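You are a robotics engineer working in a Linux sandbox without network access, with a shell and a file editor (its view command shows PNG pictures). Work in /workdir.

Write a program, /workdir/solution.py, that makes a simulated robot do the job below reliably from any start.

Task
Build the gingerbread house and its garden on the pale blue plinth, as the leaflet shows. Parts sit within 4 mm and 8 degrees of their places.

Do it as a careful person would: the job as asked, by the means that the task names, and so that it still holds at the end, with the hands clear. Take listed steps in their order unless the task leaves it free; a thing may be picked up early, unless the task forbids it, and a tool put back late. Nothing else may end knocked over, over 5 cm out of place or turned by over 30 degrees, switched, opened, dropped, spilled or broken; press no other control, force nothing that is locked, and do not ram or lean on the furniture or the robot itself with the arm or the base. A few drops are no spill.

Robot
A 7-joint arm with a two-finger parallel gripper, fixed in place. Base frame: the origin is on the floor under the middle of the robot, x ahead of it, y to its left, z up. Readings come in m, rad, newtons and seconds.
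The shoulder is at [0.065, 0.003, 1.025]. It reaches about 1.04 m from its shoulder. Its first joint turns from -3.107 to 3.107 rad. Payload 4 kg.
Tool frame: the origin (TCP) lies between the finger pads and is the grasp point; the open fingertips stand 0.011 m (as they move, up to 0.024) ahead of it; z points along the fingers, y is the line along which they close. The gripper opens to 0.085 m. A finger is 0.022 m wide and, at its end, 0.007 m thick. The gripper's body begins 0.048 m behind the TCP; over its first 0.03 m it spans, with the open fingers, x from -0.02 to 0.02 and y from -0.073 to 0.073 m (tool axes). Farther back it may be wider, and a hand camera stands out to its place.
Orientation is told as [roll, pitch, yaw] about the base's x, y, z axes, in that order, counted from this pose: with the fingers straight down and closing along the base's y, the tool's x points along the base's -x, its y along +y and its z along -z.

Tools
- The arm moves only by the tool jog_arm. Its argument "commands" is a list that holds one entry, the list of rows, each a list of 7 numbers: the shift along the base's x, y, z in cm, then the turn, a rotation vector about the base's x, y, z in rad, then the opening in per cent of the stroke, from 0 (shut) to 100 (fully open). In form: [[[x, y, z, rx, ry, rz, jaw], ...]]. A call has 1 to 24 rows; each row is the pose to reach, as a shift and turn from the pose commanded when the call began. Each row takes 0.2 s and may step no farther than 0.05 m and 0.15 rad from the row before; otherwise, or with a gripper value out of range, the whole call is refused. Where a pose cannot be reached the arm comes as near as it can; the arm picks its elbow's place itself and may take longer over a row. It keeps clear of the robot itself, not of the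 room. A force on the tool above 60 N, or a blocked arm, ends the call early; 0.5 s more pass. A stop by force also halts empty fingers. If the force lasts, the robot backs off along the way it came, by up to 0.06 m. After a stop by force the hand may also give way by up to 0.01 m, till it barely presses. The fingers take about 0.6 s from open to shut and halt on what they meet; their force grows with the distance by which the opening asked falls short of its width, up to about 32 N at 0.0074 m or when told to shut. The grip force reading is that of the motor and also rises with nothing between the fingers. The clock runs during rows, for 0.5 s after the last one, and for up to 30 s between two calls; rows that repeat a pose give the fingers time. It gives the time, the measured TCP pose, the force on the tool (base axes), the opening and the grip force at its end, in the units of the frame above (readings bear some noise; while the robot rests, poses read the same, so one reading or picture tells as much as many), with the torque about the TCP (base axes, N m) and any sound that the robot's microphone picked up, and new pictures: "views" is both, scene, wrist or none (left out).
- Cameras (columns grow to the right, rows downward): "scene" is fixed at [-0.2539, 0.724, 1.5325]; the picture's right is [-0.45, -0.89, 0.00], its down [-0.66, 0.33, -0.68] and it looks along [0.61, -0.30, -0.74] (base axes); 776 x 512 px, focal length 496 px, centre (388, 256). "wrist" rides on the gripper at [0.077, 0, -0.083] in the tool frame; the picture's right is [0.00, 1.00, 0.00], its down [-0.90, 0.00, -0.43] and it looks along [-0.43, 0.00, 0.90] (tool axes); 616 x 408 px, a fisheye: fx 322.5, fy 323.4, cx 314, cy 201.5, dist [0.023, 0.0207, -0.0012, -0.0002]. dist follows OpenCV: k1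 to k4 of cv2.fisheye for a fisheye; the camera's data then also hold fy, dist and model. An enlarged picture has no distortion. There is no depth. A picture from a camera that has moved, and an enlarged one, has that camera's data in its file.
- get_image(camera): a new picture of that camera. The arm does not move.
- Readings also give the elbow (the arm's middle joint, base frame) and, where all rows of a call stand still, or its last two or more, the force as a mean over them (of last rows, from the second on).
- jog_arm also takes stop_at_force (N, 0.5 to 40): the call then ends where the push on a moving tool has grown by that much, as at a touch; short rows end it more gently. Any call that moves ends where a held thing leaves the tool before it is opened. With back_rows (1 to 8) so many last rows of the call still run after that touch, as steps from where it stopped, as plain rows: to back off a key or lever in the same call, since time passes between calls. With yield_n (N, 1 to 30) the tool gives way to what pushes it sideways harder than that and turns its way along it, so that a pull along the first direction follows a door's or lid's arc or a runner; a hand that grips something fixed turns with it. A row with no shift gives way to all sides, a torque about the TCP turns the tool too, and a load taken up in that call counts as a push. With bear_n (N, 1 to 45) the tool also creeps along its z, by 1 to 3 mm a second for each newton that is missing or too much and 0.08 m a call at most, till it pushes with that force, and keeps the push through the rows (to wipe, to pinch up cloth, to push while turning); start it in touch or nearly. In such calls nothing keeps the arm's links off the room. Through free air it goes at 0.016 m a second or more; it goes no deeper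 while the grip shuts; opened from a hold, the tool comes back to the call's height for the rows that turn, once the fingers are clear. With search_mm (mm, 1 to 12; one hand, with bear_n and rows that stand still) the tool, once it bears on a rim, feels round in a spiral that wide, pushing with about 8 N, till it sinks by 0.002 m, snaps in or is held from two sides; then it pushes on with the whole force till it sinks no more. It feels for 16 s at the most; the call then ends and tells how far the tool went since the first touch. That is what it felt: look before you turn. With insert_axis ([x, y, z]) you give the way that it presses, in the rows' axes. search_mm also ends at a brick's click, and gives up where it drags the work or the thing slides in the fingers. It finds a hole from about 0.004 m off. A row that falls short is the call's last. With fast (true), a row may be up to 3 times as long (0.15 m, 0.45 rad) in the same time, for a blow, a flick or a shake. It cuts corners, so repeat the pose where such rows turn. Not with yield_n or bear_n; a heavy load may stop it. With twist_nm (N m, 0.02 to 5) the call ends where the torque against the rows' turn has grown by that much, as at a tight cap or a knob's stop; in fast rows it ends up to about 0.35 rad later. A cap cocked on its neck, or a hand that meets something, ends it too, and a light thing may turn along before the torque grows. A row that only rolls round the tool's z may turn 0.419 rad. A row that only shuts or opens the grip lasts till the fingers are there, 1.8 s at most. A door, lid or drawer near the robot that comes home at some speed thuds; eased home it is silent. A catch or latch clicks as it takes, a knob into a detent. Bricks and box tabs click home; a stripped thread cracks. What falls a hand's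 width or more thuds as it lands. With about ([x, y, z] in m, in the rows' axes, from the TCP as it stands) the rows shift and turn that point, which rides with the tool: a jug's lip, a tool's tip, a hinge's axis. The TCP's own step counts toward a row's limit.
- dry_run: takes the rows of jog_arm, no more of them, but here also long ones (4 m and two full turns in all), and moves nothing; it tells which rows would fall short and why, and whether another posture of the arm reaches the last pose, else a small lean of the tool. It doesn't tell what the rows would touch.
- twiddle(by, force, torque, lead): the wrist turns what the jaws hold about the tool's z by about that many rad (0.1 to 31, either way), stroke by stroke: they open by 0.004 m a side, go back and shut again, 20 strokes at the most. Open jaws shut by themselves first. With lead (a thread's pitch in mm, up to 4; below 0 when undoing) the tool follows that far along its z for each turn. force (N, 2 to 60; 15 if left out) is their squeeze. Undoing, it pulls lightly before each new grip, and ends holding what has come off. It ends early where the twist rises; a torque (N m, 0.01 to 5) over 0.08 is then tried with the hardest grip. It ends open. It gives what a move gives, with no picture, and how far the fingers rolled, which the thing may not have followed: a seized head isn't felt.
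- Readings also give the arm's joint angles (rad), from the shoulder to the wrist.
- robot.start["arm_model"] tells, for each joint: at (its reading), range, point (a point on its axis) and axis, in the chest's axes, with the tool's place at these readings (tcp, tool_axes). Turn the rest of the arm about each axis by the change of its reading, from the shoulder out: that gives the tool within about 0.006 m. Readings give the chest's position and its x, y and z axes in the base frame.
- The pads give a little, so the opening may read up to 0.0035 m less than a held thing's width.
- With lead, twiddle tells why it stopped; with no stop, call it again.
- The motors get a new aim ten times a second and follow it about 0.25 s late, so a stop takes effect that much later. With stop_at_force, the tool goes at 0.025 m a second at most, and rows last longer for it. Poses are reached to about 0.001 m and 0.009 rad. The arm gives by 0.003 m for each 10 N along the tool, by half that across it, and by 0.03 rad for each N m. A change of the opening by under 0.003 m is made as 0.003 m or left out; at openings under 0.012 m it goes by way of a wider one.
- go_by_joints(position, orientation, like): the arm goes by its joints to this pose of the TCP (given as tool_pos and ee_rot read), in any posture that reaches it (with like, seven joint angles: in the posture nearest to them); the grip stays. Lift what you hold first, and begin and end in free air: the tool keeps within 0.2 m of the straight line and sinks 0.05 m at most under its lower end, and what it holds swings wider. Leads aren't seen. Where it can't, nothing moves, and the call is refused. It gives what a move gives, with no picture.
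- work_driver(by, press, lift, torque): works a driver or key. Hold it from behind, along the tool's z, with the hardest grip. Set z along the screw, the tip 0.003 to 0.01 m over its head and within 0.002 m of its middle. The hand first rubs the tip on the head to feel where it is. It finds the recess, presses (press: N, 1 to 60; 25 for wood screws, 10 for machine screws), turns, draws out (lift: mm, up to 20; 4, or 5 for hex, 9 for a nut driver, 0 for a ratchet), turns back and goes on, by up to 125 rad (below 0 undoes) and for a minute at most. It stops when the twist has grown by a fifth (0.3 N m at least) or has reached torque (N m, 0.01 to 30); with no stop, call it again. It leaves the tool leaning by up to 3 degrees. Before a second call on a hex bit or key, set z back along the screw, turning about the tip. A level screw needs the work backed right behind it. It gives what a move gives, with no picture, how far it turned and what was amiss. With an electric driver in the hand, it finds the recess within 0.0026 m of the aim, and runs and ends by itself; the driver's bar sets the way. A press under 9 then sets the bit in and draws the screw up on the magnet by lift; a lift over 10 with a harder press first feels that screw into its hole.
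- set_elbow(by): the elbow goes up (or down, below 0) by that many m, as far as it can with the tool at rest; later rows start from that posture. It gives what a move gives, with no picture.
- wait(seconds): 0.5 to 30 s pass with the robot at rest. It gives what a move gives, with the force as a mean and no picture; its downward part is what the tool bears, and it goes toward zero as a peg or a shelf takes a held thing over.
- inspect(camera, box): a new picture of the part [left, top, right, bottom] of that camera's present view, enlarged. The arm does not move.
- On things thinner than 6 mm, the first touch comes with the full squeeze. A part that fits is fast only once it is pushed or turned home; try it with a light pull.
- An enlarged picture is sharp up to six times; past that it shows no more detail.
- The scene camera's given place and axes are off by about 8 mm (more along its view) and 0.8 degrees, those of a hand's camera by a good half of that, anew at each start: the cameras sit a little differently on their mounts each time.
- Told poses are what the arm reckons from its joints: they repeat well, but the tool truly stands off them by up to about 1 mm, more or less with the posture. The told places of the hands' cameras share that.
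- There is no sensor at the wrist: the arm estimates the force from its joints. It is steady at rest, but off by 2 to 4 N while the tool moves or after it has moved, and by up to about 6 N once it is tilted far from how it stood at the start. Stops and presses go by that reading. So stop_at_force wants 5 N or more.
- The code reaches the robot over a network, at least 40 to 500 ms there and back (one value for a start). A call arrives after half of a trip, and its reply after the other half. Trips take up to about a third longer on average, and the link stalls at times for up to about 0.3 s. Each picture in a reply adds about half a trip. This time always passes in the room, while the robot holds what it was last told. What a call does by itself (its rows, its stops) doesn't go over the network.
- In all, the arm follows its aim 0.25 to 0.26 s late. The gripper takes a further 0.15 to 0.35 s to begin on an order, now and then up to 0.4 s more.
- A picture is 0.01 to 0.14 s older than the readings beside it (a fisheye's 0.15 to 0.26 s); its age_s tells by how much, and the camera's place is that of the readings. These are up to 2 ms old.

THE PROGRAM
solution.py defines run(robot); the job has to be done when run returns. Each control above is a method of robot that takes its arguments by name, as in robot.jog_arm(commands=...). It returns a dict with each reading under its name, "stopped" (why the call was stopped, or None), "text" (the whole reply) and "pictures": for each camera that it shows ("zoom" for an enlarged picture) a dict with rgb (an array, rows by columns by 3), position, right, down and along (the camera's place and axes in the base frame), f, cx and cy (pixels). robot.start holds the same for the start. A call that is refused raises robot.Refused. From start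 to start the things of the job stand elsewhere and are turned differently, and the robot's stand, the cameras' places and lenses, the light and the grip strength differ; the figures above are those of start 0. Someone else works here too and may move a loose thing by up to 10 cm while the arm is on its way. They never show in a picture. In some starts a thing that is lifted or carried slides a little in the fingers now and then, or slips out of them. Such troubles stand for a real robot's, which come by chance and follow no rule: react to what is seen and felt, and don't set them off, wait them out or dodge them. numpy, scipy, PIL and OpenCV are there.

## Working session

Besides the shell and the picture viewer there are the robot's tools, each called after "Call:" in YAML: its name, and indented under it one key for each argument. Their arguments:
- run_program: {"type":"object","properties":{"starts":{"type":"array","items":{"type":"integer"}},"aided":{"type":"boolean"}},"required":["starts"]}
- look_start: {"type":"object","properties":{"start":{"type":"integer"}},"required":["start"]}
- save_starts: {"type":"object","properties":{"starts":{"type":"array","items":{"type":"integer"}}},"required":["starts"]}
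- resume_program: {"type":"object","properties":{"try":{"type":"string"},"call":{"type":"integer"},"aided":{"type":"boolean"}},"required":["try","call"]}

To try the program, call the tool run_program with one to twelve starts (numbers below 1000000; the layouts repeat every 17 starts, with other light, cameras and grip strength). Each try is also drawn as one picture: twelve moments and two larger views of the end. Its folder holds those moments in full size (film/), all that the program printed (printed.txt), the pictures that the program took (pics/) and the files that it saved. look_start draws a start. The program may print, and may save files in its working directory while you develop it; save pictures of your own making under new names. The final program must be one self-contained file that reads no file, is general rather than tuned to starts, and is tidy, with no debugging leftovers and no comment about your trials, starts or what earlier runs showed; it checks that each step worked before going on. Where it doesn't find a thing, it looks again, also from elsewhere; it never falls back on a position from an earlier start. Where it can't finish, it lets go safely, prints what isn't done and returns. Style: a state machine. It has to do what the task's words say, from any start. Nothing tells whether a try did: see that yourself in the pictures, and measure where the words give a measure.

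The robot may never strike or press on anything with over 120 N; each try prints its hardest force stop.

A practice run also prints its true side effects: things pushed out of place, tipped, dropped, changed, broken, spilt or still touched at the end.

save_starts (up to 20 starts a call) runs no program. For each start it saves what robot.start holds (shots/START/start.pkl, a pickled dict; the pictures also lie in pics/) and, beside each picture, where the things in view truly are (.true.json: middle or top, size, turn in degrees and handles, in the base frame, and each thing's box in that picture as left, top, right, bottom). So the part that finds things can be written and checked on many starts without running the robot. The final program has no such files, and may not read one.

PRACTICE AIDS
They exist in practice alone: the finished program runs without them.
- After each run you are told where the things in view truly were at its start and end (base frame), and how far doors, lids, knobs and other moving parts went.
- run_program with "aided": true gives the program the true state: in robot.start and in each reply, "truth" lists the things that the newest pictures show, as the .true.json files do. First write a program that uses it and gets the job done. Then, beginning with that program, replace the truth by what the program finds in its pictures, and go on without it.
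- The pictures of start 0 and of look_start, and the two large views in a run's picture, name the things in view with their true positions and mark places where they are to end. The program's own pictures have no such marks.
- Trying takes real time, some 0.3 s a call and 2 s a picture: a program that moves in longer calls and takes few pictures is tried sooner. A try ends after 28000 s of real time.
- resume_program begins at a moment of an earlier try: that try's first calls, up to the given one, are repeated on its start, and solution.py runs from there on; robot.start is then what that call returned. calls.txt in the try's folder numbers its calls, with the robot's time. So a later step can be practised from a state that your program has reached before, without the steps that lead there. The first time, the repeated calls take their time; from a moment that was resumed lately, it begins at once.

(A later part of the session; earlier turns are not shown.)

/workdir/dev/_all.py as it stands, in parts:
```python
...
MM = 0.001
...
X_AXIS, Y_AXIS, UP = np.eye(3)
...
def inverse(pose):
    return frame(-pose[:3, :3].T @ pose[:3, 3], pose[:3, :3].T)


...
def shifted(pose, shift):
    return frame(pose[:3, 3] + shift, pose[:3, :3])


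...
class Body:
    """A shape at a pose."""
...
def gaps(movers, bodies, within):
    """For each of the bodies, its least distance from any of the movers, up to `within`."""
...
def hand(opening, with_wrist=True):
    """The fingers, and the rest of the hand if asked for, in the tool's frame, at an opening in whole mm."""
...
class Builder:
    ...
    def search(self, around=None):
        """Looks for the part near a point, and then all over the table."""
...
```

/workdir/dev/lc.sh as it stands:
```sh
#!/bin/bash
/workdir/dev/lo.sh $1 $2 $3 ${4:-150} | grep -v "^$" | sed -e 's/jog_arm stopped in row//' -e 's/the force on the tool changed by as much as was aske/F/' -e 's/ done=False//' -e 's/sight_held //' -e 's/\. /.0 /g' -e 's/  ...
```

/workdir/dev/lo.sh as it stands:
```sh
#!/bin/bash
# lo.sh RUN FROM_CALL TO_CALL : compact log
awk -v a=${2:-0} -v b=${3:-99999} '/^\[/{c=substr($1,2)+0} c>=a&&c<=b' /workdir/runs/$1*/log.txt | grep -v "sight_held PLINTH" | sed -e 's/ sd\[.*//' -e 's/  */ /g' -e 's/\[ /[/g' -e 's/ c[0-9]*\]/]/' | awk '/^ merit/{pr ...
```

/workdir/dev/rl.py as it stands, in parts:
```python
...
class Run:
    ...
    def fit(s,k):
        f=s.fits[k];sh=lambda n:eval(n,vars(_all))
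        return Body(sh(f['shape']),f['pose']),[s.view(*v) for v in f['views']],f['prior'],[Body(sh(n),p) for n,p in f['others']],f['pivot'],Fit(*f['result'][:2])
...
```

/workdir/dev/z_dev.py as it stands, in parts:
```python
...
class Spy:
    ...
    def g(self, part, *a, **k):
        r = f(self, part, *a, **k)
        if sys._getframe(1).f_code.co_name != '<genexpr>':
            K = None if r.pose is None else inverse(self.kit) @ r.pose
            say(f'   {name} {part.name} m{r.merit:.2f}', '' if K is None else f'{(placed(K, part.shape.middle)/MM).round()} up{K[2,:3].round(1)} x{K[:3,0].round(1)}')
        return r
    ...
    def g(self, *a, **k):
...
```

```bash
cd /workdir && cat dev/z_dev.py | head -120; cat dev/rl.py
```

```text
# ==== DEV
import pickle, time, sys, traceback
LOG = {'fits': [], 'views': [], 'snaps': [], 'truth': []}
_txt = open('log.txt', 'w')
np.set_printoptions(suppress=True, linewidth=200)
NAMES = {id(v): k for k, v in list(globals().items()) if isinstance(v, Shape)}
NAMES.update({id(v): f'FIXTURES[{k}]' for k, v in enumerate(FIXTURES)})
CUR = {'state': '', 'calls': 0, 'time': 0, 'pics': 0, 'b': None}
def say(*a): print(*a, file=_txt, flush=True)
class Spy:
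    def __init__(self, robot): self._r = robot; self.start = robot.start; self.Refused = robot.Refused
    def __getattr__(self, name):
        def call(**k):
            CUR['calls'] += 1
            try: r = getattr(self._r, name)(**k)
            except self._r.Refused as e:
                say('   REFUSED', name, str(e)[:200]); raise
            CUR['time'] = r.get('time_s', CUR['time']); CUR['pics'] += len(r.get('pictures') or {})
            if r.get('stopped'): say('   STOPPED', name, r['stopped'][:70], r.get('tool_pos'), r.get('contact_force'), r.get('gripper_width'), r.get('grip_force'))
            if r.get('sound') or 'sound' in r.get('text', '').lower(): say('   SOUND', r.get('sound'), r['text'][-200:].replace('\n', ' '))
            if r.get('truth'): LOG['truth'].append((CUR['calls'], r['truth']))
            return r
        return call
_view0 = Cameras._view
def _view1(self, camera, picture):
    v = _view0(self, camera, picture); v.index = len(LOG['views'])
    LOG['views'].append(dict(n=CUR['pics'], call=CUR['calls'], camera=camera, pose=v.pose, focal=v.focal, centre=v.centre, fisheye=v.fisheye, white=v.white,
        tool=self.arm.pose, width=self.arm.width, elbow=self.arm.elbow, shoulder=self.arm.shoulder, state=CUR['state'], sum=int(v.rgb.sum())))
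    return v
Cameras._view = _view1
def _note(who, body, views, others, pivot, prior, pose, text, **more):
    b = CUR['b']; d = motion_of(inverse(body.pose) @ pose)
    LOG['fits'].append(dict(who=who, state=CUR['state'], part=b.part and b.part.name, shape=NAMES[id(body.shape)], pose=body.pose, prior=prior, pivot=pivot,
        views=[(v.index, v.pose, v.white, v.blockers[0].pose) for v in views], others=[(NAMES[id(o.shape)], o.pose) for o in others], **more))
    say(f"   fit{len(LOG['fits'])-1} {who} {NAMES[id(body.shape)]} {text} d{(d[:3]/MM).round(1)}{(d[3:]/DEG).round(1)}")
_fit0 = fit
def fit(body, views, prior, others=(), pivot=None):
    r = _fit0(body, views, prior, others, pivot)
    who = sys._getframe(1).f_code.co_name
    if who in ('calibrate', 'register_scene', 'sight_plinth'): _note(who.replace('plinth', 'held'), body, views, others, pivot, prior, r.pose, f'q{r.quality:.2f}', result=tuple(r))
    return r
_track0 = track
def track(body, views, others, pivot, usual, possible, limit=math.inf):
    r = _track0(body, views, others, pivot, usual, possible, limit)
    _note(sys._getframe(2).f_code.co_name, body, views, others, pivot, usual, r.pose, f'm{r.merit:.2f}', result=(r.pose, r.merit, 0, usual), possible=possible, shade=views[0].shade if views else 0)
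    return r
def _tell(name):
    f = getattr(Bench, name)
    def g(self, part, *a, **k):
        r = f(self, part, *a, **k)
        if sys._getframe(1).f_code.co_name != '<genexpr>':
            K = None if r.pose is None else inverse(self.kit) @ r.pose
            say(f'   {name} {part.name} m{r.merit:.2f}', '' if K is None else f'{(placed(K, part.shape.middle)/MM).round()} up{K[2,:3].round(1)} x{K[:3,0].round(1)}')
        return r
    setattr(Bench, name, g)
for _n in ('locate', 'seated', 'at_rest'): _tell(_n)
_grip0 = Arm.grip
def _grip1(self, o):
    _grip0(self, o)
    if CUR['state'] == 'grip' and self.squeeze > .25: say(f'   ask {o:.1f} -> {self.width:.1f}/{self.squeeze:.1f}')
Arm.grip = _grip1
_follow0 = Arm.follow
def _follow1(self, poses, *a, **k):
    ok = _follow0(self, poses, *a, **k)
    if not ok: say('   SHORT', (motion_of(inverse(poses[-1]) @ self.pose)).round(3), self.joints.round(2), self.joints_for(self.pose).round(2))
    return ok
Arm.follow = _follow1
def _snap(b):
    return dict(calls=CUR['calls'], kit=b.kit, errors=dict(b.cameras.errors), whites=dict(b.cameras.whites), parts=[(p.pose, p.done) for p in b.bench.parts],
                opening=b.arm.opening, aim=b.arm.aim, arrivals=b.arm.arrivals)
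def _wrap(name):
    f = getattr(Builder, name)
    @functools.wraps(f)
    def g(self, *a, **k):
        CUR['state'] = name; p = self.part
        if name == 'choose':
            LOG['snaps'].append(_snap(self)); pickle.dump(LOG, open('log.pkl', 'wb'))
            q = next((q for q in self.bench.parts if not q.done), None)
            if SKIP and q and self.attempts[q.name] >= 2: q.done = True; print('SKIPPED', q.name); say('SKIPPED', q.name)
            if sum(q.done for q in self.bench.parts) >= STOP_AFTER: return self.finish
        s = ''
        if p is not None and p.pose is not None and self.plan is not None and name in ('align', 'insert', 'withdraw', 'release', 'check', 'choose'):
            d = motion_of(inverse(self.plan.place.goal) @ p.pose); s = f'off{(d[:3]/MM).round(1)}{(d[3:]/DEG).round(1)} done={p.done}'
        if name == 'grip' and self.plan:
            P = self.plan; K = inverse(self.kit) @ P.pick.pose @ P.grasp.pose; T = inverse(self.kit) @ P.place.goal @ P.grasp.pose
            s = f'plan {P.cost:.1f} g{P.grasp.cost:.1f} pk{P.pick.cost:.1f} z{K[:3,2].round(1)} x{K[:3,0].round(1)} -> z{T[:3,2].round(1)} x{T[:3,0].round(1)} r{len(P.place.route)} {P.final}'
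        say(f"[{CUR['calls']} t{CUR['time']:.0f} c{time.process_time():.0f}] {name} {p.name if p and name in ('reach','examine','search','choose') else ''} w{self.arm.width:.1f} g{self.arm.squeeze:.1f} F{self.arm.force.round(0)} {s}")
        return f(self, *a, **k)
    setattr(Builder, name, g)
STOP_AFTER = 99
SKIP = False
RESUME = None
def run(robot):
    for n in STATES:
        if hasattr(Builder, n): _wrap(n)
    if RESUME:
        S = pickle.loads(bytes.fromhex(RESUME)); now = robot.start; spy = Spy(robot); spy.start = S['start']; CUR['calls'] = S['calls']
        b = CUR['b'] = Builder(spy); b.arm._read({**now, 'stopped': None})
        b.kit = S['kit']; b.cameras.errors, b.cameras.whites = S['errors'], S['whites']; b.arm.opening, b.arm.aim, b.arm.arrivals = S['opening'], S['aim'], S['arrivals']
        b.bench = Bench(b.kit); b.planner = Planner(b.arm, b.cameras, b.bench)
        for p, (pose, done) in zip(b.bench.parts, S['parts']): p.pose, p.done = pose, done
        b.find_kit = b.choose
    else:
        b = CUR['b'] = Builder(Spy(robot))
    LOG['start'] = {k: v for k, v in b.robot.start.items() if k not in ('pictures', 'truth', 'text')}
    LOG['start']['pictures'] = {k: {**v, 'rgb': np.zeros(np.shape(v['rgb']), np.uint8)[:, :, :0]} for k, v in b.robot.start['pictures'].items()}
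    try: b.run()
    except Exception: traceback.print_exc(); say(traceback.format_exc())
    finally:
        if b.bench: LOG['snaps'].append(_snap(b))
        pickle.dump(LOG, open('log.pkl', 'wb'))
STATES = 'find_kit calibrate survey choose search examine reach grip lift carry approach align insert withdraw release check let_go lost recover review finish set_aside check_plinth'.split()
from ld import *
import _all
class Run:
    def __init__(s,name):
        s.dir=glob.glob(f'/workdir/runs/{name}*')[0];s.L=pickle.load(open(s.dir+'/log.pkl','rb'))
        s.files=[f for f in sorted(glob.glob(s.dir+'/pics/*.png'),key=lambda f:int(os.path.basename(f).split('_')[0])) if not os.path.basename(f).startswith('000_')]
        s.kit=s.L['snaps'][-1]['kit'] if s.L['snaps'] else None;s.fits=s.L['fits']
    def rgb(s,i):
        d=s.L['views'][i]
        for k in sorted(range(len(s.files)),key=lambda k:abs(k-(d['n']-1)))[:6]:
            im=cv2.imread(s.files[k])[:,:,::-1].copy()
            if int(im.sum())==d['sum']: return im
        raise KeyError(i)
    def view(s,i,pose=None,white=None,tool=None):
        d=s.L['views'][i];v=View.__new__(View);v.rgb=s.rgb(i);v.pose=d['pose'] if pose is None else pose
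        v.focal,v.centre,v.fisheye=d['focal'],d['centre'],d['fisheye'];v.size=np.array(v.rgb.shape[1::-1]);v.white=d['white'] if white is None else white
        v.shade=d.get("shade",0);v.camera=d['camera'];v.blockers=[Body(hand(round(d['width']),v.camera=='scene'),d['tool'] if tool is None else tool)]
        if v.camera=='scene':
            a=Arm.__new__(Arm);a.shoulder=d['shoulder'];a.elbow=d['elbow'];a.pose=d['tool'];v.blockers+=a.links()
        return v
    def fit(s,k):
        f=s.fits[k];sh=lambda n:eval(n,vars(_all))
        return Body(sh(f['shape']),f['pose']),[s.view(*v) for v in f['views']],f['prior'],[Body(sh(n),p) for n,p in f['others']],f['pivot'],Fit(*f['result'][:2])
def show(d): return f"{(d[:3]/MM).round(1)}{(d[3:]/DEG).round(1)}"
def label(im,t): cv2.putText(im,t,(4,16),0,.5,(0,0,0),3);cv2.putText(im,t,(4,16),0,.5,(255,255,255),1);return im
def rect(v,plane,x0,x1,y0,y1,s=6,grid=10,outl=()):
    xs=np.arange(x0*s,x1*s)/s*MM;ys=np.arange(y1*s,y0*s,-1)/s*MM
    im=v.flattened(v.rgb,plane,xs,ys)[0].copy()
    for x in range(-200,200,grid):
        for y in range(-200,200,grid): cv2.drawMarker(im,(int((x-x0)*s),int((y1-y)*s)),(255,255,255) if x and y else (0,255,255),cv2.MARKER_CROSS,5)
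    for o in outl: cv2.polylines(im,[((np.array(o)-[x0,y1])*[s,-s]*16).astype(np.int32)],True,(0,255,255),1,cv2.LINE_AA,4)
    return im
if __name__=='__main__':
    R=Run(sys.argv[1]);ims=[];o=dict(a.split('=') for a in sys.argv[2:] if '=' in a)
    for k in [int(a) for a in sys.argv[2:] if '=' not in a]:
        b,V,prior,O,pv,r=R.fit(k)
        for v in V:
            im=v.rgb.copy()
            if o.get('p'): im=draw(v,[b],im,(255,0,255),O)
            if not o.get('raw'): im=draw(v,[Body(b.shape,r.pose)],im,(0,255,255),O)
            if o.get('h'): im=draw(v,v.blockers[:1],im,(255,255,0)) 
            sc=int(o.get('s',440))/max(im.shape[:2]);ims.append(label(cv2.resize(im,None,fx=sc,fy=sc,interpolation=cv2.INTER_AREA),f'{k} {R.fits[k]["who"]} q{r.quality:.2f}'))
    save('m.png',ims,int(o.get('c',4 if len(ims)>6 else 3 if len(ims)!=4 else 2)))
```

```bash
cd /workdir/dev && python rl.py 030_start83 174 176 178 179 206 207 288 289 c=4 s=380
```

```text
(no output)
```

View /workdir/pics/m.png

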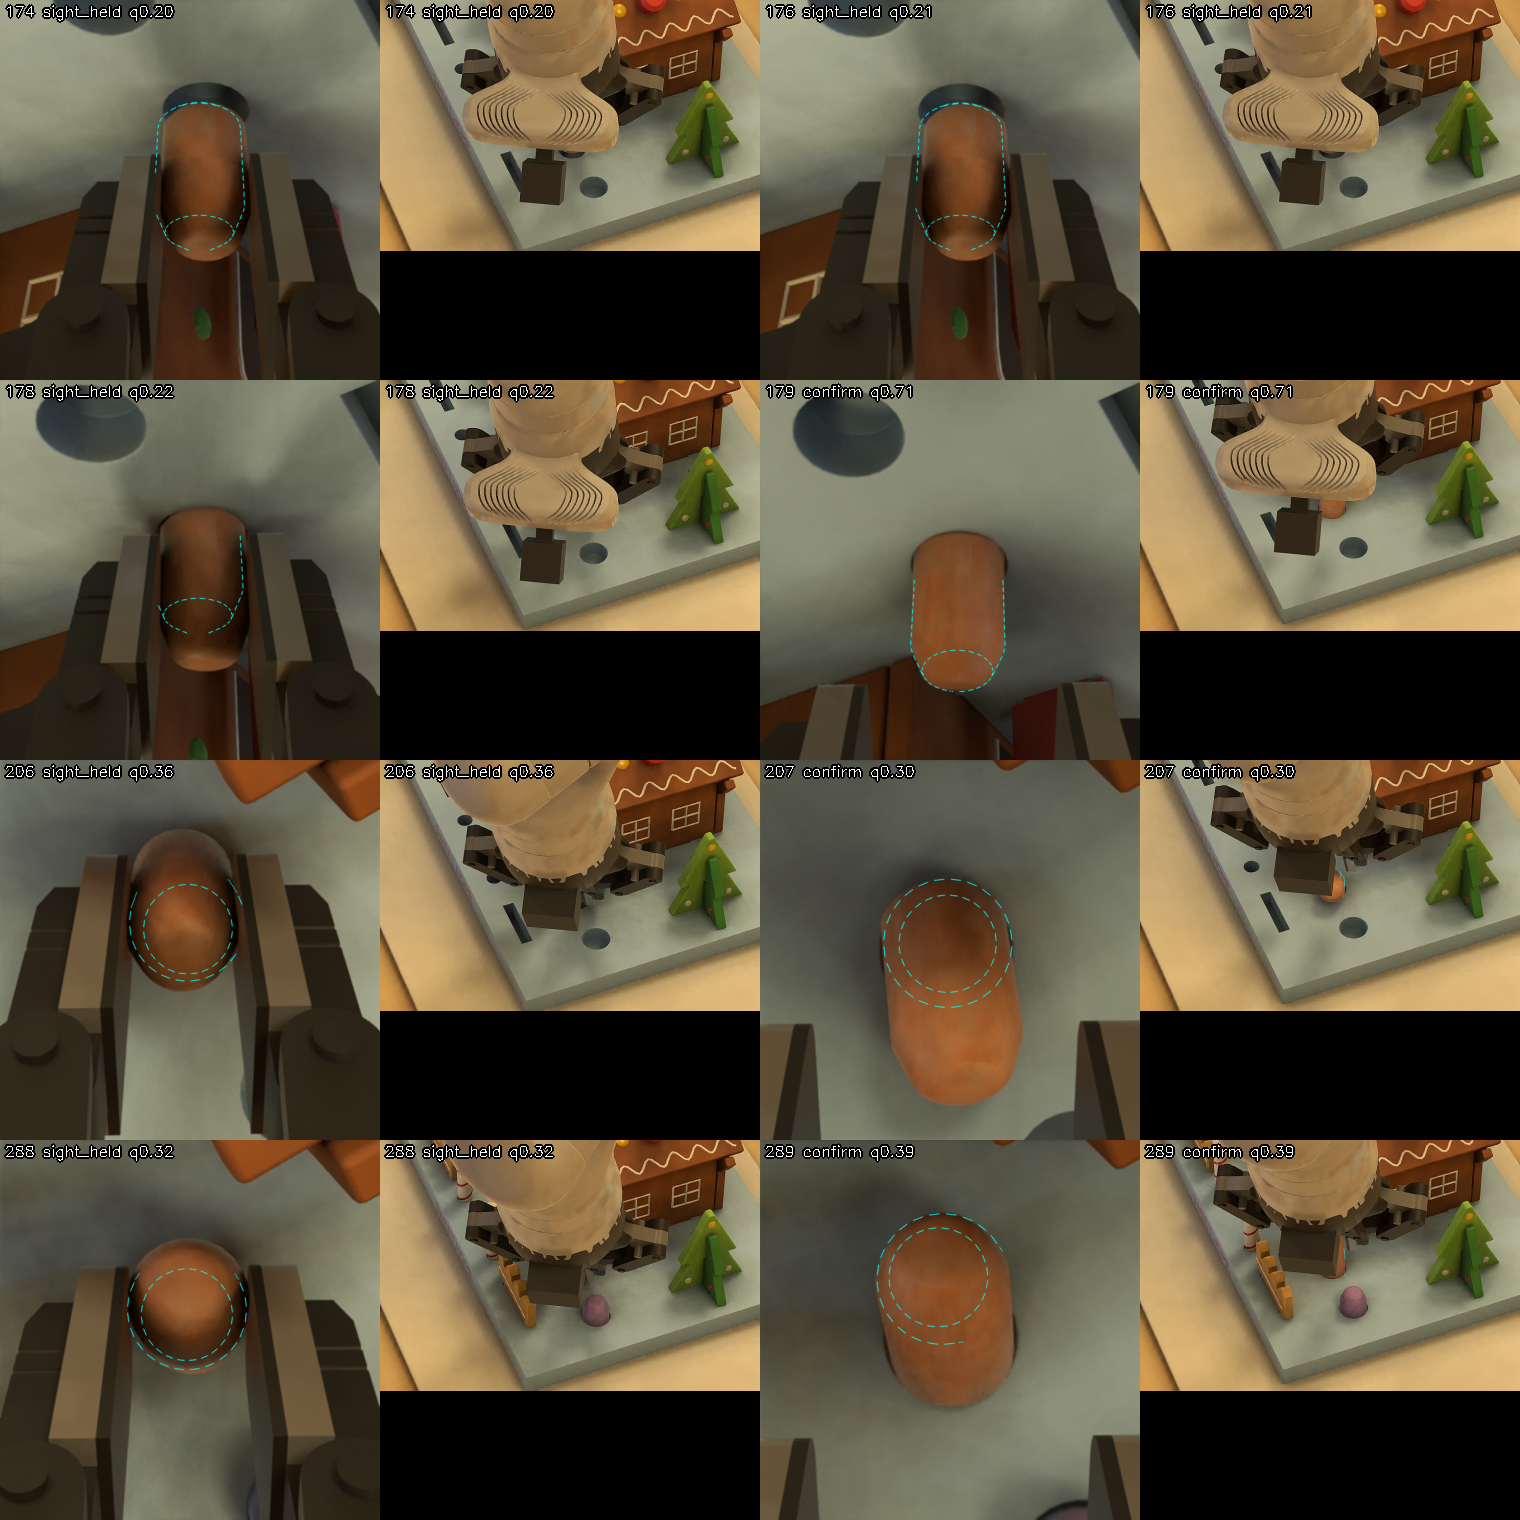

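```bash
cd /workdir && dev/lc.sh 030_start83 1098 1400 | cut -c1-190 | grep -v "^ ask" | head -110
```

```text
[1098] reach orange gumdrop w27.2 g0.1 F[-2.0 1.0 0.] 
 fit291 sight_part ORANGE_GUMDROP m0.54 d[-0.5 -0.1 -0.2][0.4 0.1 -0.3]
 STOPPED  4: F [0.4005, 0.2488, 0.8162] [-1.7, 1.2, 1.2] 0.0314 0.0
[1105] recover w31.4 g0.0 F[-2.0 1.0 1.] 
[1106] choose orange gumdrop w31.4 g0.1 F[-2.0 1.0 1.] off[-14.2 281.6 14.9][-17.3 26.3 69.3]
[1106] examine orange gumdrop w31.4 g0.1 F[-2.0 1.0 1.] 
 fit292 examine ORANGE_GUMDROP m0.54 d[0.7 0.4 -0.1][0.3 0.1 0.1]
 at_rest orange gumdrop m0.18 [-40.0 -63.0 10.] up[0.0 -0.1 1.0 ] x[0.2 -1.0 0.0 ]
 seated orange gumdrop m0.54 [-41.0 -65.0 10.] up[-0.5 0.0 0.9] x[0.3 0.8 -0.5]
[1114] reach orange gumdrop w31.7 g0.0 F[-0.0 1.0 -1.] 
 fit293 sight_part ORANGE_GUMDROP m0.59 d[-0.7 0.2 -0.1][-0.2 0.1 0.1]
[1120] grip w31.7 g0.1 F[-1.0 2.0 1.] plan 7.6 g2.6 pk3.7 z[0.1 0.3 -0.9] x[-0.3 -0.9 -0.3] -> z[0.7 0.2 -0.7] x[-0.6 -0.2 -0.7] r2 False
 fit294 sight_part ORANGE_GUMDROP m0.48 d[-0.4 0.0 -0.4][-0.1 -0.2 0.1]
[1123] lift w17.6 g2.9 F[-2.0 1.0 1.] 
[1124] carry w17.6 g3.1 F[-2.0 0.0 -0.] 
[1126] approach w17.6 g3.2 F[-1.0 1.0 0.] 
 fit295 ORANGE_GUMDROP m0.35 d[0.0 0.2 0.5][-0.1 -0.1 0.2]
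[1131] align w17.6 g3.1 F[-1.0 0.0 2.] off[0.2 0.4 37.1][-0.1 -0.2 0.1]
 fit296 ORANGE_GUMDROP m0.28 d[0.0 0.1 0.7][0.0 -0.1 0.1]
[1134] insert w17.6 g3.1 F[-1.0 0.0 2.] off[0.1 -0.5 12.2][-0.0 -0.2 0.0 ]
 fit297 ORANGE_GUMDROP m0.19 d[0.0 0.3 1.6][0.3 -0.1 0.2]
[1139] release w17.6 g2.9 F[-1.0 0.0 3.] off[0.5 -0.1 1.9][0.2 -0.4 -0.0 ]
[1141] choose orange gumdrop w27.2 g0.1 F[-1.0 1.0 0.] off[0.0 0.0 0.][0.0 0.0 0.]
[1141] examine orange gumdrop w27.2 g0.1 F[-1.0 1.0 0.] 
 fit298 examine ORANGE_GUMDROP m0.60 d[2.4 -1.2 2.4][-0.3 -0.4 0.3]
[1150] reach orange gumdrop w27.2 g0.0 F[-0.0 0.0 1.] 
 fit299 sight_part ORANGE_GUMDROP m0.66 d[-0.7 -0.6 0.7][0.1 -1.5 -0.1]
[1156] grip w31.4 g0.0 F[-2.0 0.0 1.] plan 3.9 g0.2 pk0.0 z[0.2 -0.1 -1.0 ] x[-0.9 0.2 -0.2] -> z[0.1 0.1 -1.0 ] x[-0.7 -0.7 -0.2] r2 True
 fit300 sight_part ORANGE_GUMDROP m0.52 d[-0.2 -0.0 0.5][0.0 -0.6 0.0 ]
[1161] lift w17.6 g2.5 F[-2.0 0.0 1.] 
[1162] carry w17.6 g2.8 F[-1.0 -1.0 -1.] 
[1164] approach w17.6 g3.0 F[-2.0 0.0 1.] 
 fit302 ORANGE_GUMDROP m0.46 d[0.2 -0.7 -0.9][-0.4 -0.3 0.1]
[1170] align w17.6 g2.3 F[-0.0 -0.0 1.] off[0.1 0.0 41.0 ][-0.5 -0.4 0.0 ]
 fit304 ORANGE_GUMDROP m0.22 d[0.1 0.2 -1.1][-0.1 -0.1 -0.1]
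[1174] insert w17.6 g2.6 F[-0.0 -0.0 1.] off[-0.1 1.1 16.5][0.2 0.0 -0.1]
 fit306 ORANGE_GUMDROP m0.39 d[-0.0 0.2 0.4][0.2 -0.0 -0.1]
[1180] release w17.6 g3.0 F[-1.0 0.0 2.] off[-0.2 0.3 5.9][0.5 0.1 -0.0 ]
[1182] check w27.2 g0.0 F[-1.0 -2.0 0.] off[0.0 0.0 0.][0.0 0.0 0.]
 fit307 confirm ORANGE_GUMDROP m0.72 d[-1.9 -0.9 -0.2][0.8 -2.0 0.2]
[1185] choose orange gumdrop w27.2 g0.1 F[-1.0 -2.0 0.] off[-1.9 -0.9 -0.2][0.8 -2.0 0.2] done=True
[1185] review w27.2 g0.1 F[-1.0 -2.0 0.] 
 fit308 review PLINTH m0.46 d[-0.0 0.2 -0.0 ][-0.0 -0.0 -0.1]
 fit309 review PLINTH m0.46 d[-0.0 0.2 -0.0 ][-0.0 -0.0 -0.1]
 fit310 confirm PANEL m0.47 d[2.5 0.9 -0.1][0.5 -0.0 -0.3]
 fit311 confirm PANEL m0.45 d[0.2 0.3 0.1][0.4 -0.2 0.0 ]
 fit312 confirm ROLL m0.61 d[1.5 0.2 -0.4][0.3 -0.2 -0.2]
 fit313 confirm CHIMNEY m0.51 d[-1.0 1.4 -0.0 ][-0.1 1.2 0.1]
 fit314 confirm LIGHT_TREE m0.43 d[0.2 -0.1 0.4][0.5 -0.0 0.0 ]
 fit315 confirm LIGHT_TREE m0.42 d[-0.8 0.7 -1.3][0.5 0.6 1.9]
 fit316 confirm DOOR m0.50 d[-0.2 -0.1 -1.2][-0.1 -0.5 1.3]
 fit317 confirm FIGURE m0.39 d[1.1 -0.5 0.6][-0.9 -1.2 0.6]
 fit318 confirm ORANGE_GUMDROP m0.59 d[1.6 0.7 1.1][-0.7 1.4 0.0 ]
 fit319 confirm PURPLE_GUMDROP m0.72 d[0.2 0.3 0.2][0.4 -0.5 -0.1]
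 fit320 confirm CANDY m0.49 d[0.4 -0.5 0.5][-0.8 -0.5 0.5]
 fit321 confirm CANDY m0.50 d[0.8 -0.3 0.6][-0.1 -1.0 -0.3]
 fit322 confirm FENCE m0.23 d[-0.1 -0.2 0.6][-0.9 0.6 -0.5]
 fit323 confirm FENCE m0.20 d[-0.2 -0.4 -0.5][-1.8 -0.0 -0.1]
[1211] choose w27.2 g0.1 F[-1.0 1.0 0.] 
[1211] examine ridge roll w27.2 g0.1 F[-1.0 1.0 0.] 
 fit324 examine ROLL m0.66 d[0.3 -0.4 0.5][-1.7 0.3 0.1]
[1220] reach ridge roll w27.2 g0.0 F[-1.0 -1.0 1.] 
 fit325 sight_part CHIMNEY m0.81 d[1.4 0.1 -0.0 ][0.3 -0.9 -0.0 ]
[1224] grip w49.3 g0.0 F[-0.0 0.0 0.] plan 0.3 g0.3 pk0.0 z[0.0 0.0 -1.] x[1.0 0.0 0.] -> z[0.0 0.0 -1.] x[0.0 1.0 -0.] r2 False
 fit326 sight_part CHIMNEY m0.77 d[0.1 0.1 -0.1][0.3 -0.1 -0.1]
[1227] lift w36.8 g6.1 F[-1.0 0.0 1.] 
[1228] carry w36.8 g6.8 F[-1.0 -1.0 -1.] 
[1230] approach w36.8 g6.9 F[-1.0 -0.0 -1.] 
 fit327 CHIMNEY m0.62 d[0.6 -0.8 -5.2][-1.7 -0.4 1.7]
[1235] align w36.8 g7.3 F[-1.0 1.0 -0.] off[0.7 -1.4 32.3][-1.8 -0.4 1.6]
 fit328 CHIMNEY m0.56 d[-0.4 0.1 -0.1][0.0 0.3 0.1]
[1238] insert w36.8 g6.7 F[-1.0 1.0 -0.] off[-0.8 -0.2 11.9][-0.1 0.3 0.1]
 fit329 CHIMNEY m0.56 d[-0.1 -0.1 -0.2][-0.2 0.3 0.2]
[1243] release w36.8 g7.1 F[-1.0 1.0 3.] off[0.3 -0.5 1.1][-0.2 0.2 0.2]
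[1245] choose chimney w45.1 g0.1 F[-1.0 0.0 0.] off[0.0 0.0 0.][0.0 0.0 0.]
[1245] examine ridge roll w45.1 g0.1 F[-1.0 0.0 0.] 
 fit330 examine ROLL m0.75 d[-0.2 -0.1 -0.1][-2.6 -0.0 -0.0 ]
[1253] reach ridge roll w45.1 g0.0 F[-1.0 0.0 0.] 
 fit331 sight_part ROLL m0.74 d[-0.0 -0.0 -0.][0.0 -0.3 -0.0 ]
[1257] grip w25.9 g0.1 F[-0.0 -0.0 1.] plan 1.6 g0.3 pk0.1 z[0.0 -0.0 -1.] x[1.0 0.0 0.] -> z[-0.0 -0.0 -1.] x[1.0 0.0 0.] r2 True
 fit332 sight_part ROLL m0.54 d[0.0 -0.0 -0.][0.0 0.0 -0.]
[1260] lift w11.2 g3.1 F[-1.0 1.0 0.] 
[1261] carry w11.2 g3.3 F[-1.0 -0.0 -0.] 
[1262] approach w11.2 g2.9 F[-1.0 0.0 0.] 
 fit334 ROLL m0.42 d[-0.4 0.2 -0.3][0.1 0.6 0.8]
[1268] align w11.2 g3.0 F[-1.0 -1.0 1.] off[0.1 0.5 34.9][0.3 0.6 0.7]
 fit336 ROLL m0.41 d[-0.8 -0.1 0.3][-0.1 -0.3 -0.2]
[1272] insert w11.2 g2.8 F[-1.0 -1.0 0.] off[-0.6 -0.2 11.1][-0.1 -0.8 -0.8]
 fit338 ROLL m0.40 d[-0.2 0.6 -0.2][0.2 0.4 0.6]
[1278] release w11.2 g2.1 F[-1.0 -0.0 4.] off[0.9 0.7 1.5][0.4 0.3 0.9]
[1280] check w21.8 g0.1 F[-2.0 -0.0 -1.] off[0.0 0.0 0.][0.0 0.0 0.]
 fit339 confirm ROLL m0.68 d[1.3 -0.0 1.9][0.1 0.1 0.3]
[1283] choose ridge roll w21.8 g0.1 F[-2.0 -0.0 -1.] off[1.3 -0.0 1.9][0.1 0.1 0.3] done=True
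[1283] examine chimney w21.8 g0.1 F[-2.0 -0.0 -1.] 
 fit340 examine CHIMNEY m0.47 d[-0.8 0.1 1.0 ][-0.2 0.2 -1.2]
 at_rest chimney m0.48 [43.0 -236.0 3.] up[-0.0 -0.0 1.] x[1.0 -0.0 -0.]
 seated chimney m0.00 
[1291] reach chimney w21.8 g0.1 F[-2.0 -0.0 0.] 
 fit341 sight_part CHIMNEY m0.58 d[0.4 -0.4 0.2][0.6 0.1 -0.0 ]
[1297] grip w48.6 g0.0 F[-1.0 1.0 1.] plan 0.3 g0.3 pk0.0 z[-0.0 -0.0 -1.] x[0.0 1.0 -0.] -> z[-0.0 -0.0 -1.] x[1.0 -0.0 0.] r2 True
 fit342 sight_part CHIMNEY m0.63 d[0.1 0.2 0.5][0.3 0.1 -0.1]
[1302] lift w36.5 g7.5 F[-1.0 1.0 0.] 
[1303] carry w36.5 g7.1 F[-1.0 -0.0 -1.] 
[1305] approach w36.5 g6.9 F[-1.0 -0.0 -1.] 
 fit344 CHIMNEY m0.72 d[0.0 -0.1 0.8][-0.4 -0.0 0.7]
[1311] align w36.5 g7.1 F[-1.0 0.0 0.] off[-0.5 -0.8 49.0 ][-0.6 0.1 0.6]
 fit346 CHIMNEY m0.72 d[0.0 -0.0 1.][-0.4 -0.0 0.7]
[1315] insert w36.5 g7.0 F[-1.0 0.0 0.] off[-0.1 -0.3 22.7][-0.0 -0.1 0.2]
 fit348 CHIMNEY m0.69 d[-0.3 -0.3 0.8][-0.5 0.0 0.7]
[1321] release w36.5 g7.3 F[-0.0 -1.0 4.] off[-0.0 0.2 1.4][-0.1 -0.0 0.2]
```

View /workdir/runs/030_start83/film.png

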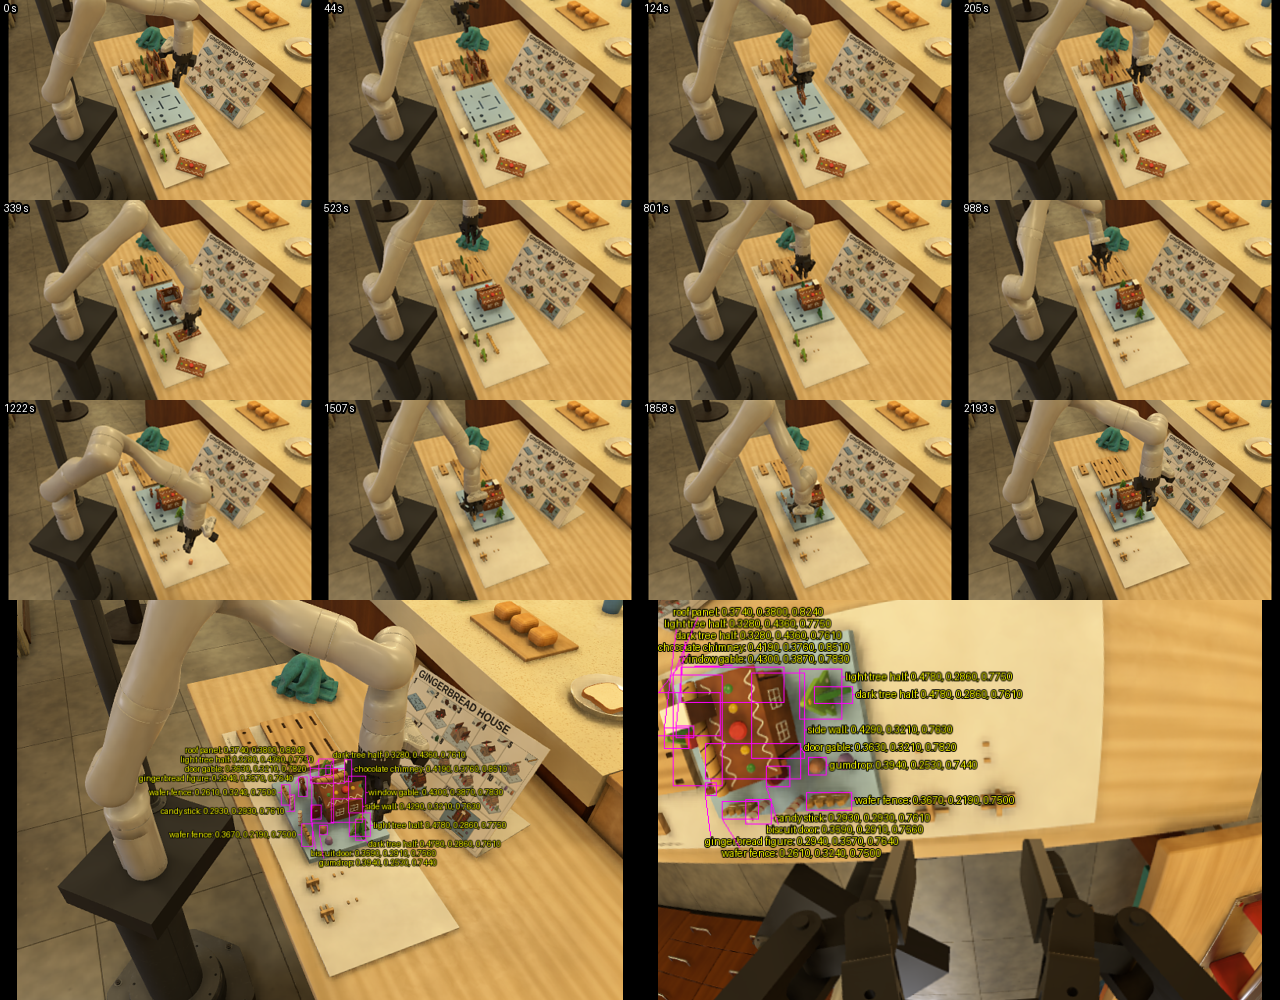

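```bash
cd /workdir/dev && sed -n '1098,1108p' ../runs/030_start83/calls.txt | cut -c1-220; cat > t50.py <<'E'
from rl import *
R=Run('030_start83')
b,V,prior,O,pv,r=R.fit(291)
d=R.L['views'][R.fits[291]['views'][0][0]]
tool=d['tool'];K=inverse(R.kit)@tool
print(d['call'],K[:3,3]/MM,K[:3,:3].round(2),d['width'])
for dz in (0,-5,-8,-15,-30,-45):
    t=shifted(tool,dz*MM*UP);g=gaps([Body(hand(31),t)],O,0.03)
    print(dz,t[:3,3].round(4),[(n,round(float(gaps([Body(hand(31),t)],[o],.03)[0]/MM),1)) for (n,_),o in zip(R.fits[291]['others'],O) if gaps([Body(hand(31),t)],[o],.03)[0]<.029])
ims=[]
for i,v in enumerate(R.L['views']):
    if 1090<=v['call']<=1115: print(i,v['call'],v['camera'],v['state'])
E
python t50.py
```

```text
1098 1765.3 s inspect
1099 1798.8 s jog_arm
1100 1802.2 s jog_arm
1101 1803.6 s set_elbow
1102 1805.2 s jog_arm
1103 1806.2 s jog_arm
1104 1806.5 s inspect
1105 1808.3 s jog_arm
1106 1809.9 s jog_arm
1107 1811.5 s jog_arm
1108 1813.7 s jog_arm
1104 [-43.93197285 -74.0724209   74.94367437] [[ 0.31  0.95  0.09]
 [ 0.89 -0.32  0.31]
 [ 0.32 -0.01 -0.95]] 31.7
0 [0.3967 0.2482 0.8186] [('DOOR_GABLE', -0.2), ('WALL', 12.0), ('PANEL', 6.7), ('DOOR', 26.8), ('CANDY', 23.4), ('FENCE', 17.5)]
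-5 [0.3967 0.2482 0.8136] [('DOOR_GABLE', 1.4), ('WALL', 11.9), ('PANEL', 6.7), ('DOOR', 26.0), ('CANDY', 21.5), ('FENCE', 15.6)]
-8 [0.3967 0.2482 0.8106] [('DOOR_GABLE', 2.4), ('WALL', 11.9), ('PANEL', 7.4), ('DOOR', 24.2), ('CANDY', 21.3), ('FENCE', 15.3)]
-15 [0.3967 0.2482 0.8036] [('DOOR_GABLE', 4.6), ('WALL', 11.9), ('PANEL', 9.7), ('DOOR', 24.0), ('PURPLE_GUMDROP', 26.9), ('CANDY', 21.0), ('FENCE', 11.3)]
-30 [0.3967 0.2482 0.7886] [('PLINTH', 19.0), ('DOOR_GABLE', 6.8), ('WALL', 11.9), ('PANEL', 10.6), ('DOOR', 28.7), ('PURPLE_GUMDROP', 22.1), ('CANDY', 20.3), ('FENCE', 9.5)]
-45 [0.3967 0.2482 0.7736] [('PLINTH', 4.0), ('FIXTURES[0]', 27.0), ('FIXTURES[1]', 21.0), ('DOOR_GABLE', 5.3), ('WALL', 11.9), ('PANEL', 10.5), ('DARK_TREE', 28.3), ('LIGHT_TREE', 27.0), ('DOOR', 24.8), ('PURPLE_GUMDROP', 17.1), ('CANDY', 15.2), ('FENCE', 8.7)]
420 1090 scene check
421 1093 wrist examine
422 1098 wrist examine
423 1104 wrist reach
424 1110 wrist examine
425 1114 wrist examine
```

```bash
cd /workdir/dev && cat > t51.py <<'E'
import glob,re,collections,numpy as np
rows=[]
for d in sorted(glob.glob('/workdir/runs/02[6-9]*')+glob.glob('/workdir/runs/03*')):
    L=open(d+'/log.txt').read().split('\n');part=None;cur=None
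    for l in L:
        m=re.match(r'\[(\d+) .*?\] (\w+) (.*)',l)
        if not m: continue
        c,st,rest=m.groups()
        if st in('reach','examine'): part=rest.split(' w')[0].strip()
        if st=='grip' and 'gumdrop' in part and rest.strip().endswith('True'):
            v=re.findall(r'[zx]\[([^\]]*)\]',rest);v=[np.array(x.split(),float) for x in v]
            cur=dict(run=d[-11:],call=c,part=part[:3],g=re.search(r' g(\S+) pk',rest).group(1),x=v[3],z=v[2],ev=[],pk=v[0]);rows.append(cur)
        elif cur and st in('withdraw','lost','let_go','recover'): cur['ev'].append(st[0])
        elif cur and st=='choose':
            cur['done']='done=True' in rest;cur['off']=re.search(r'off(\[.*?\])',rest).group(1) if 'off' in rest else '';cur=None
T=collections.defaultdict(list)
for r in rows:
    T[(r['part'],r['g'],np.sign(r['x'][2]))].append(r)
for k in sorted(T):
    v=T[k];print(k,len(v),'bad',[(r['run'].replace('_start','_'),r['call'],''.join(r['ev']),r.get('off')) for r in v if r['ev'] or not r.get('done')])
E
python t51.py
```

```text
('ora', '0.2', np.float64(-1.0)) 36 bad [('026_53', '731', 'wrr', '[-0.   0.5  1.8]'), ('028_63', '713', 'l', '[-5.6 -6.  13.9]'), ('028_63', '743', 'l', '[ 5.4  2.3 13.5]'), ('029_66', '647', 'w', '[-1.5  2.2 -0.6]'), ('029_66', '785', 'wwrlw', '[0. 0. 0.]'), ('030_66', '720', '', '[-2.2 -0.   7. ]')]
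('ora', '0.2', np.float64(1.0)) 2 bad [('028_63', '771', 'wrrl', None), ('029_66', '731', '', '[-4.2 -4.3  9.3]')]
('ora', '0.5', np.float64(-1.0)) 5 bad [('028_63', '621', 'w', '[-1.5 -0.4  2.9]'), ('029_66', '700', 'l', '[ 4.6 -6.7  8.3]'), ('030_83', '665', '', '[-4.4 -1.2  9.9]')]
('ora', '0.5', np.float64(1.0)) 13 bad [('028_63', '685', 'l', '[ 4.3  0.3 13.6]'), ('029_66', '606', '', '[ 8.7 -1.5  0.9]'), ('030_83', '754', 'ww', '[-0.3 -0.3 -0.1]'), ('030_83', '1061', '', '[-7.6 -0.3  3. ]')]
('pur', '0.0', np.float64(0.0)) 37 bad []
('pur', '0.2', np.float64(-1.0)) 1 bad []
('pur', '0.2', np.float64(1.0)) 4 bad []
```

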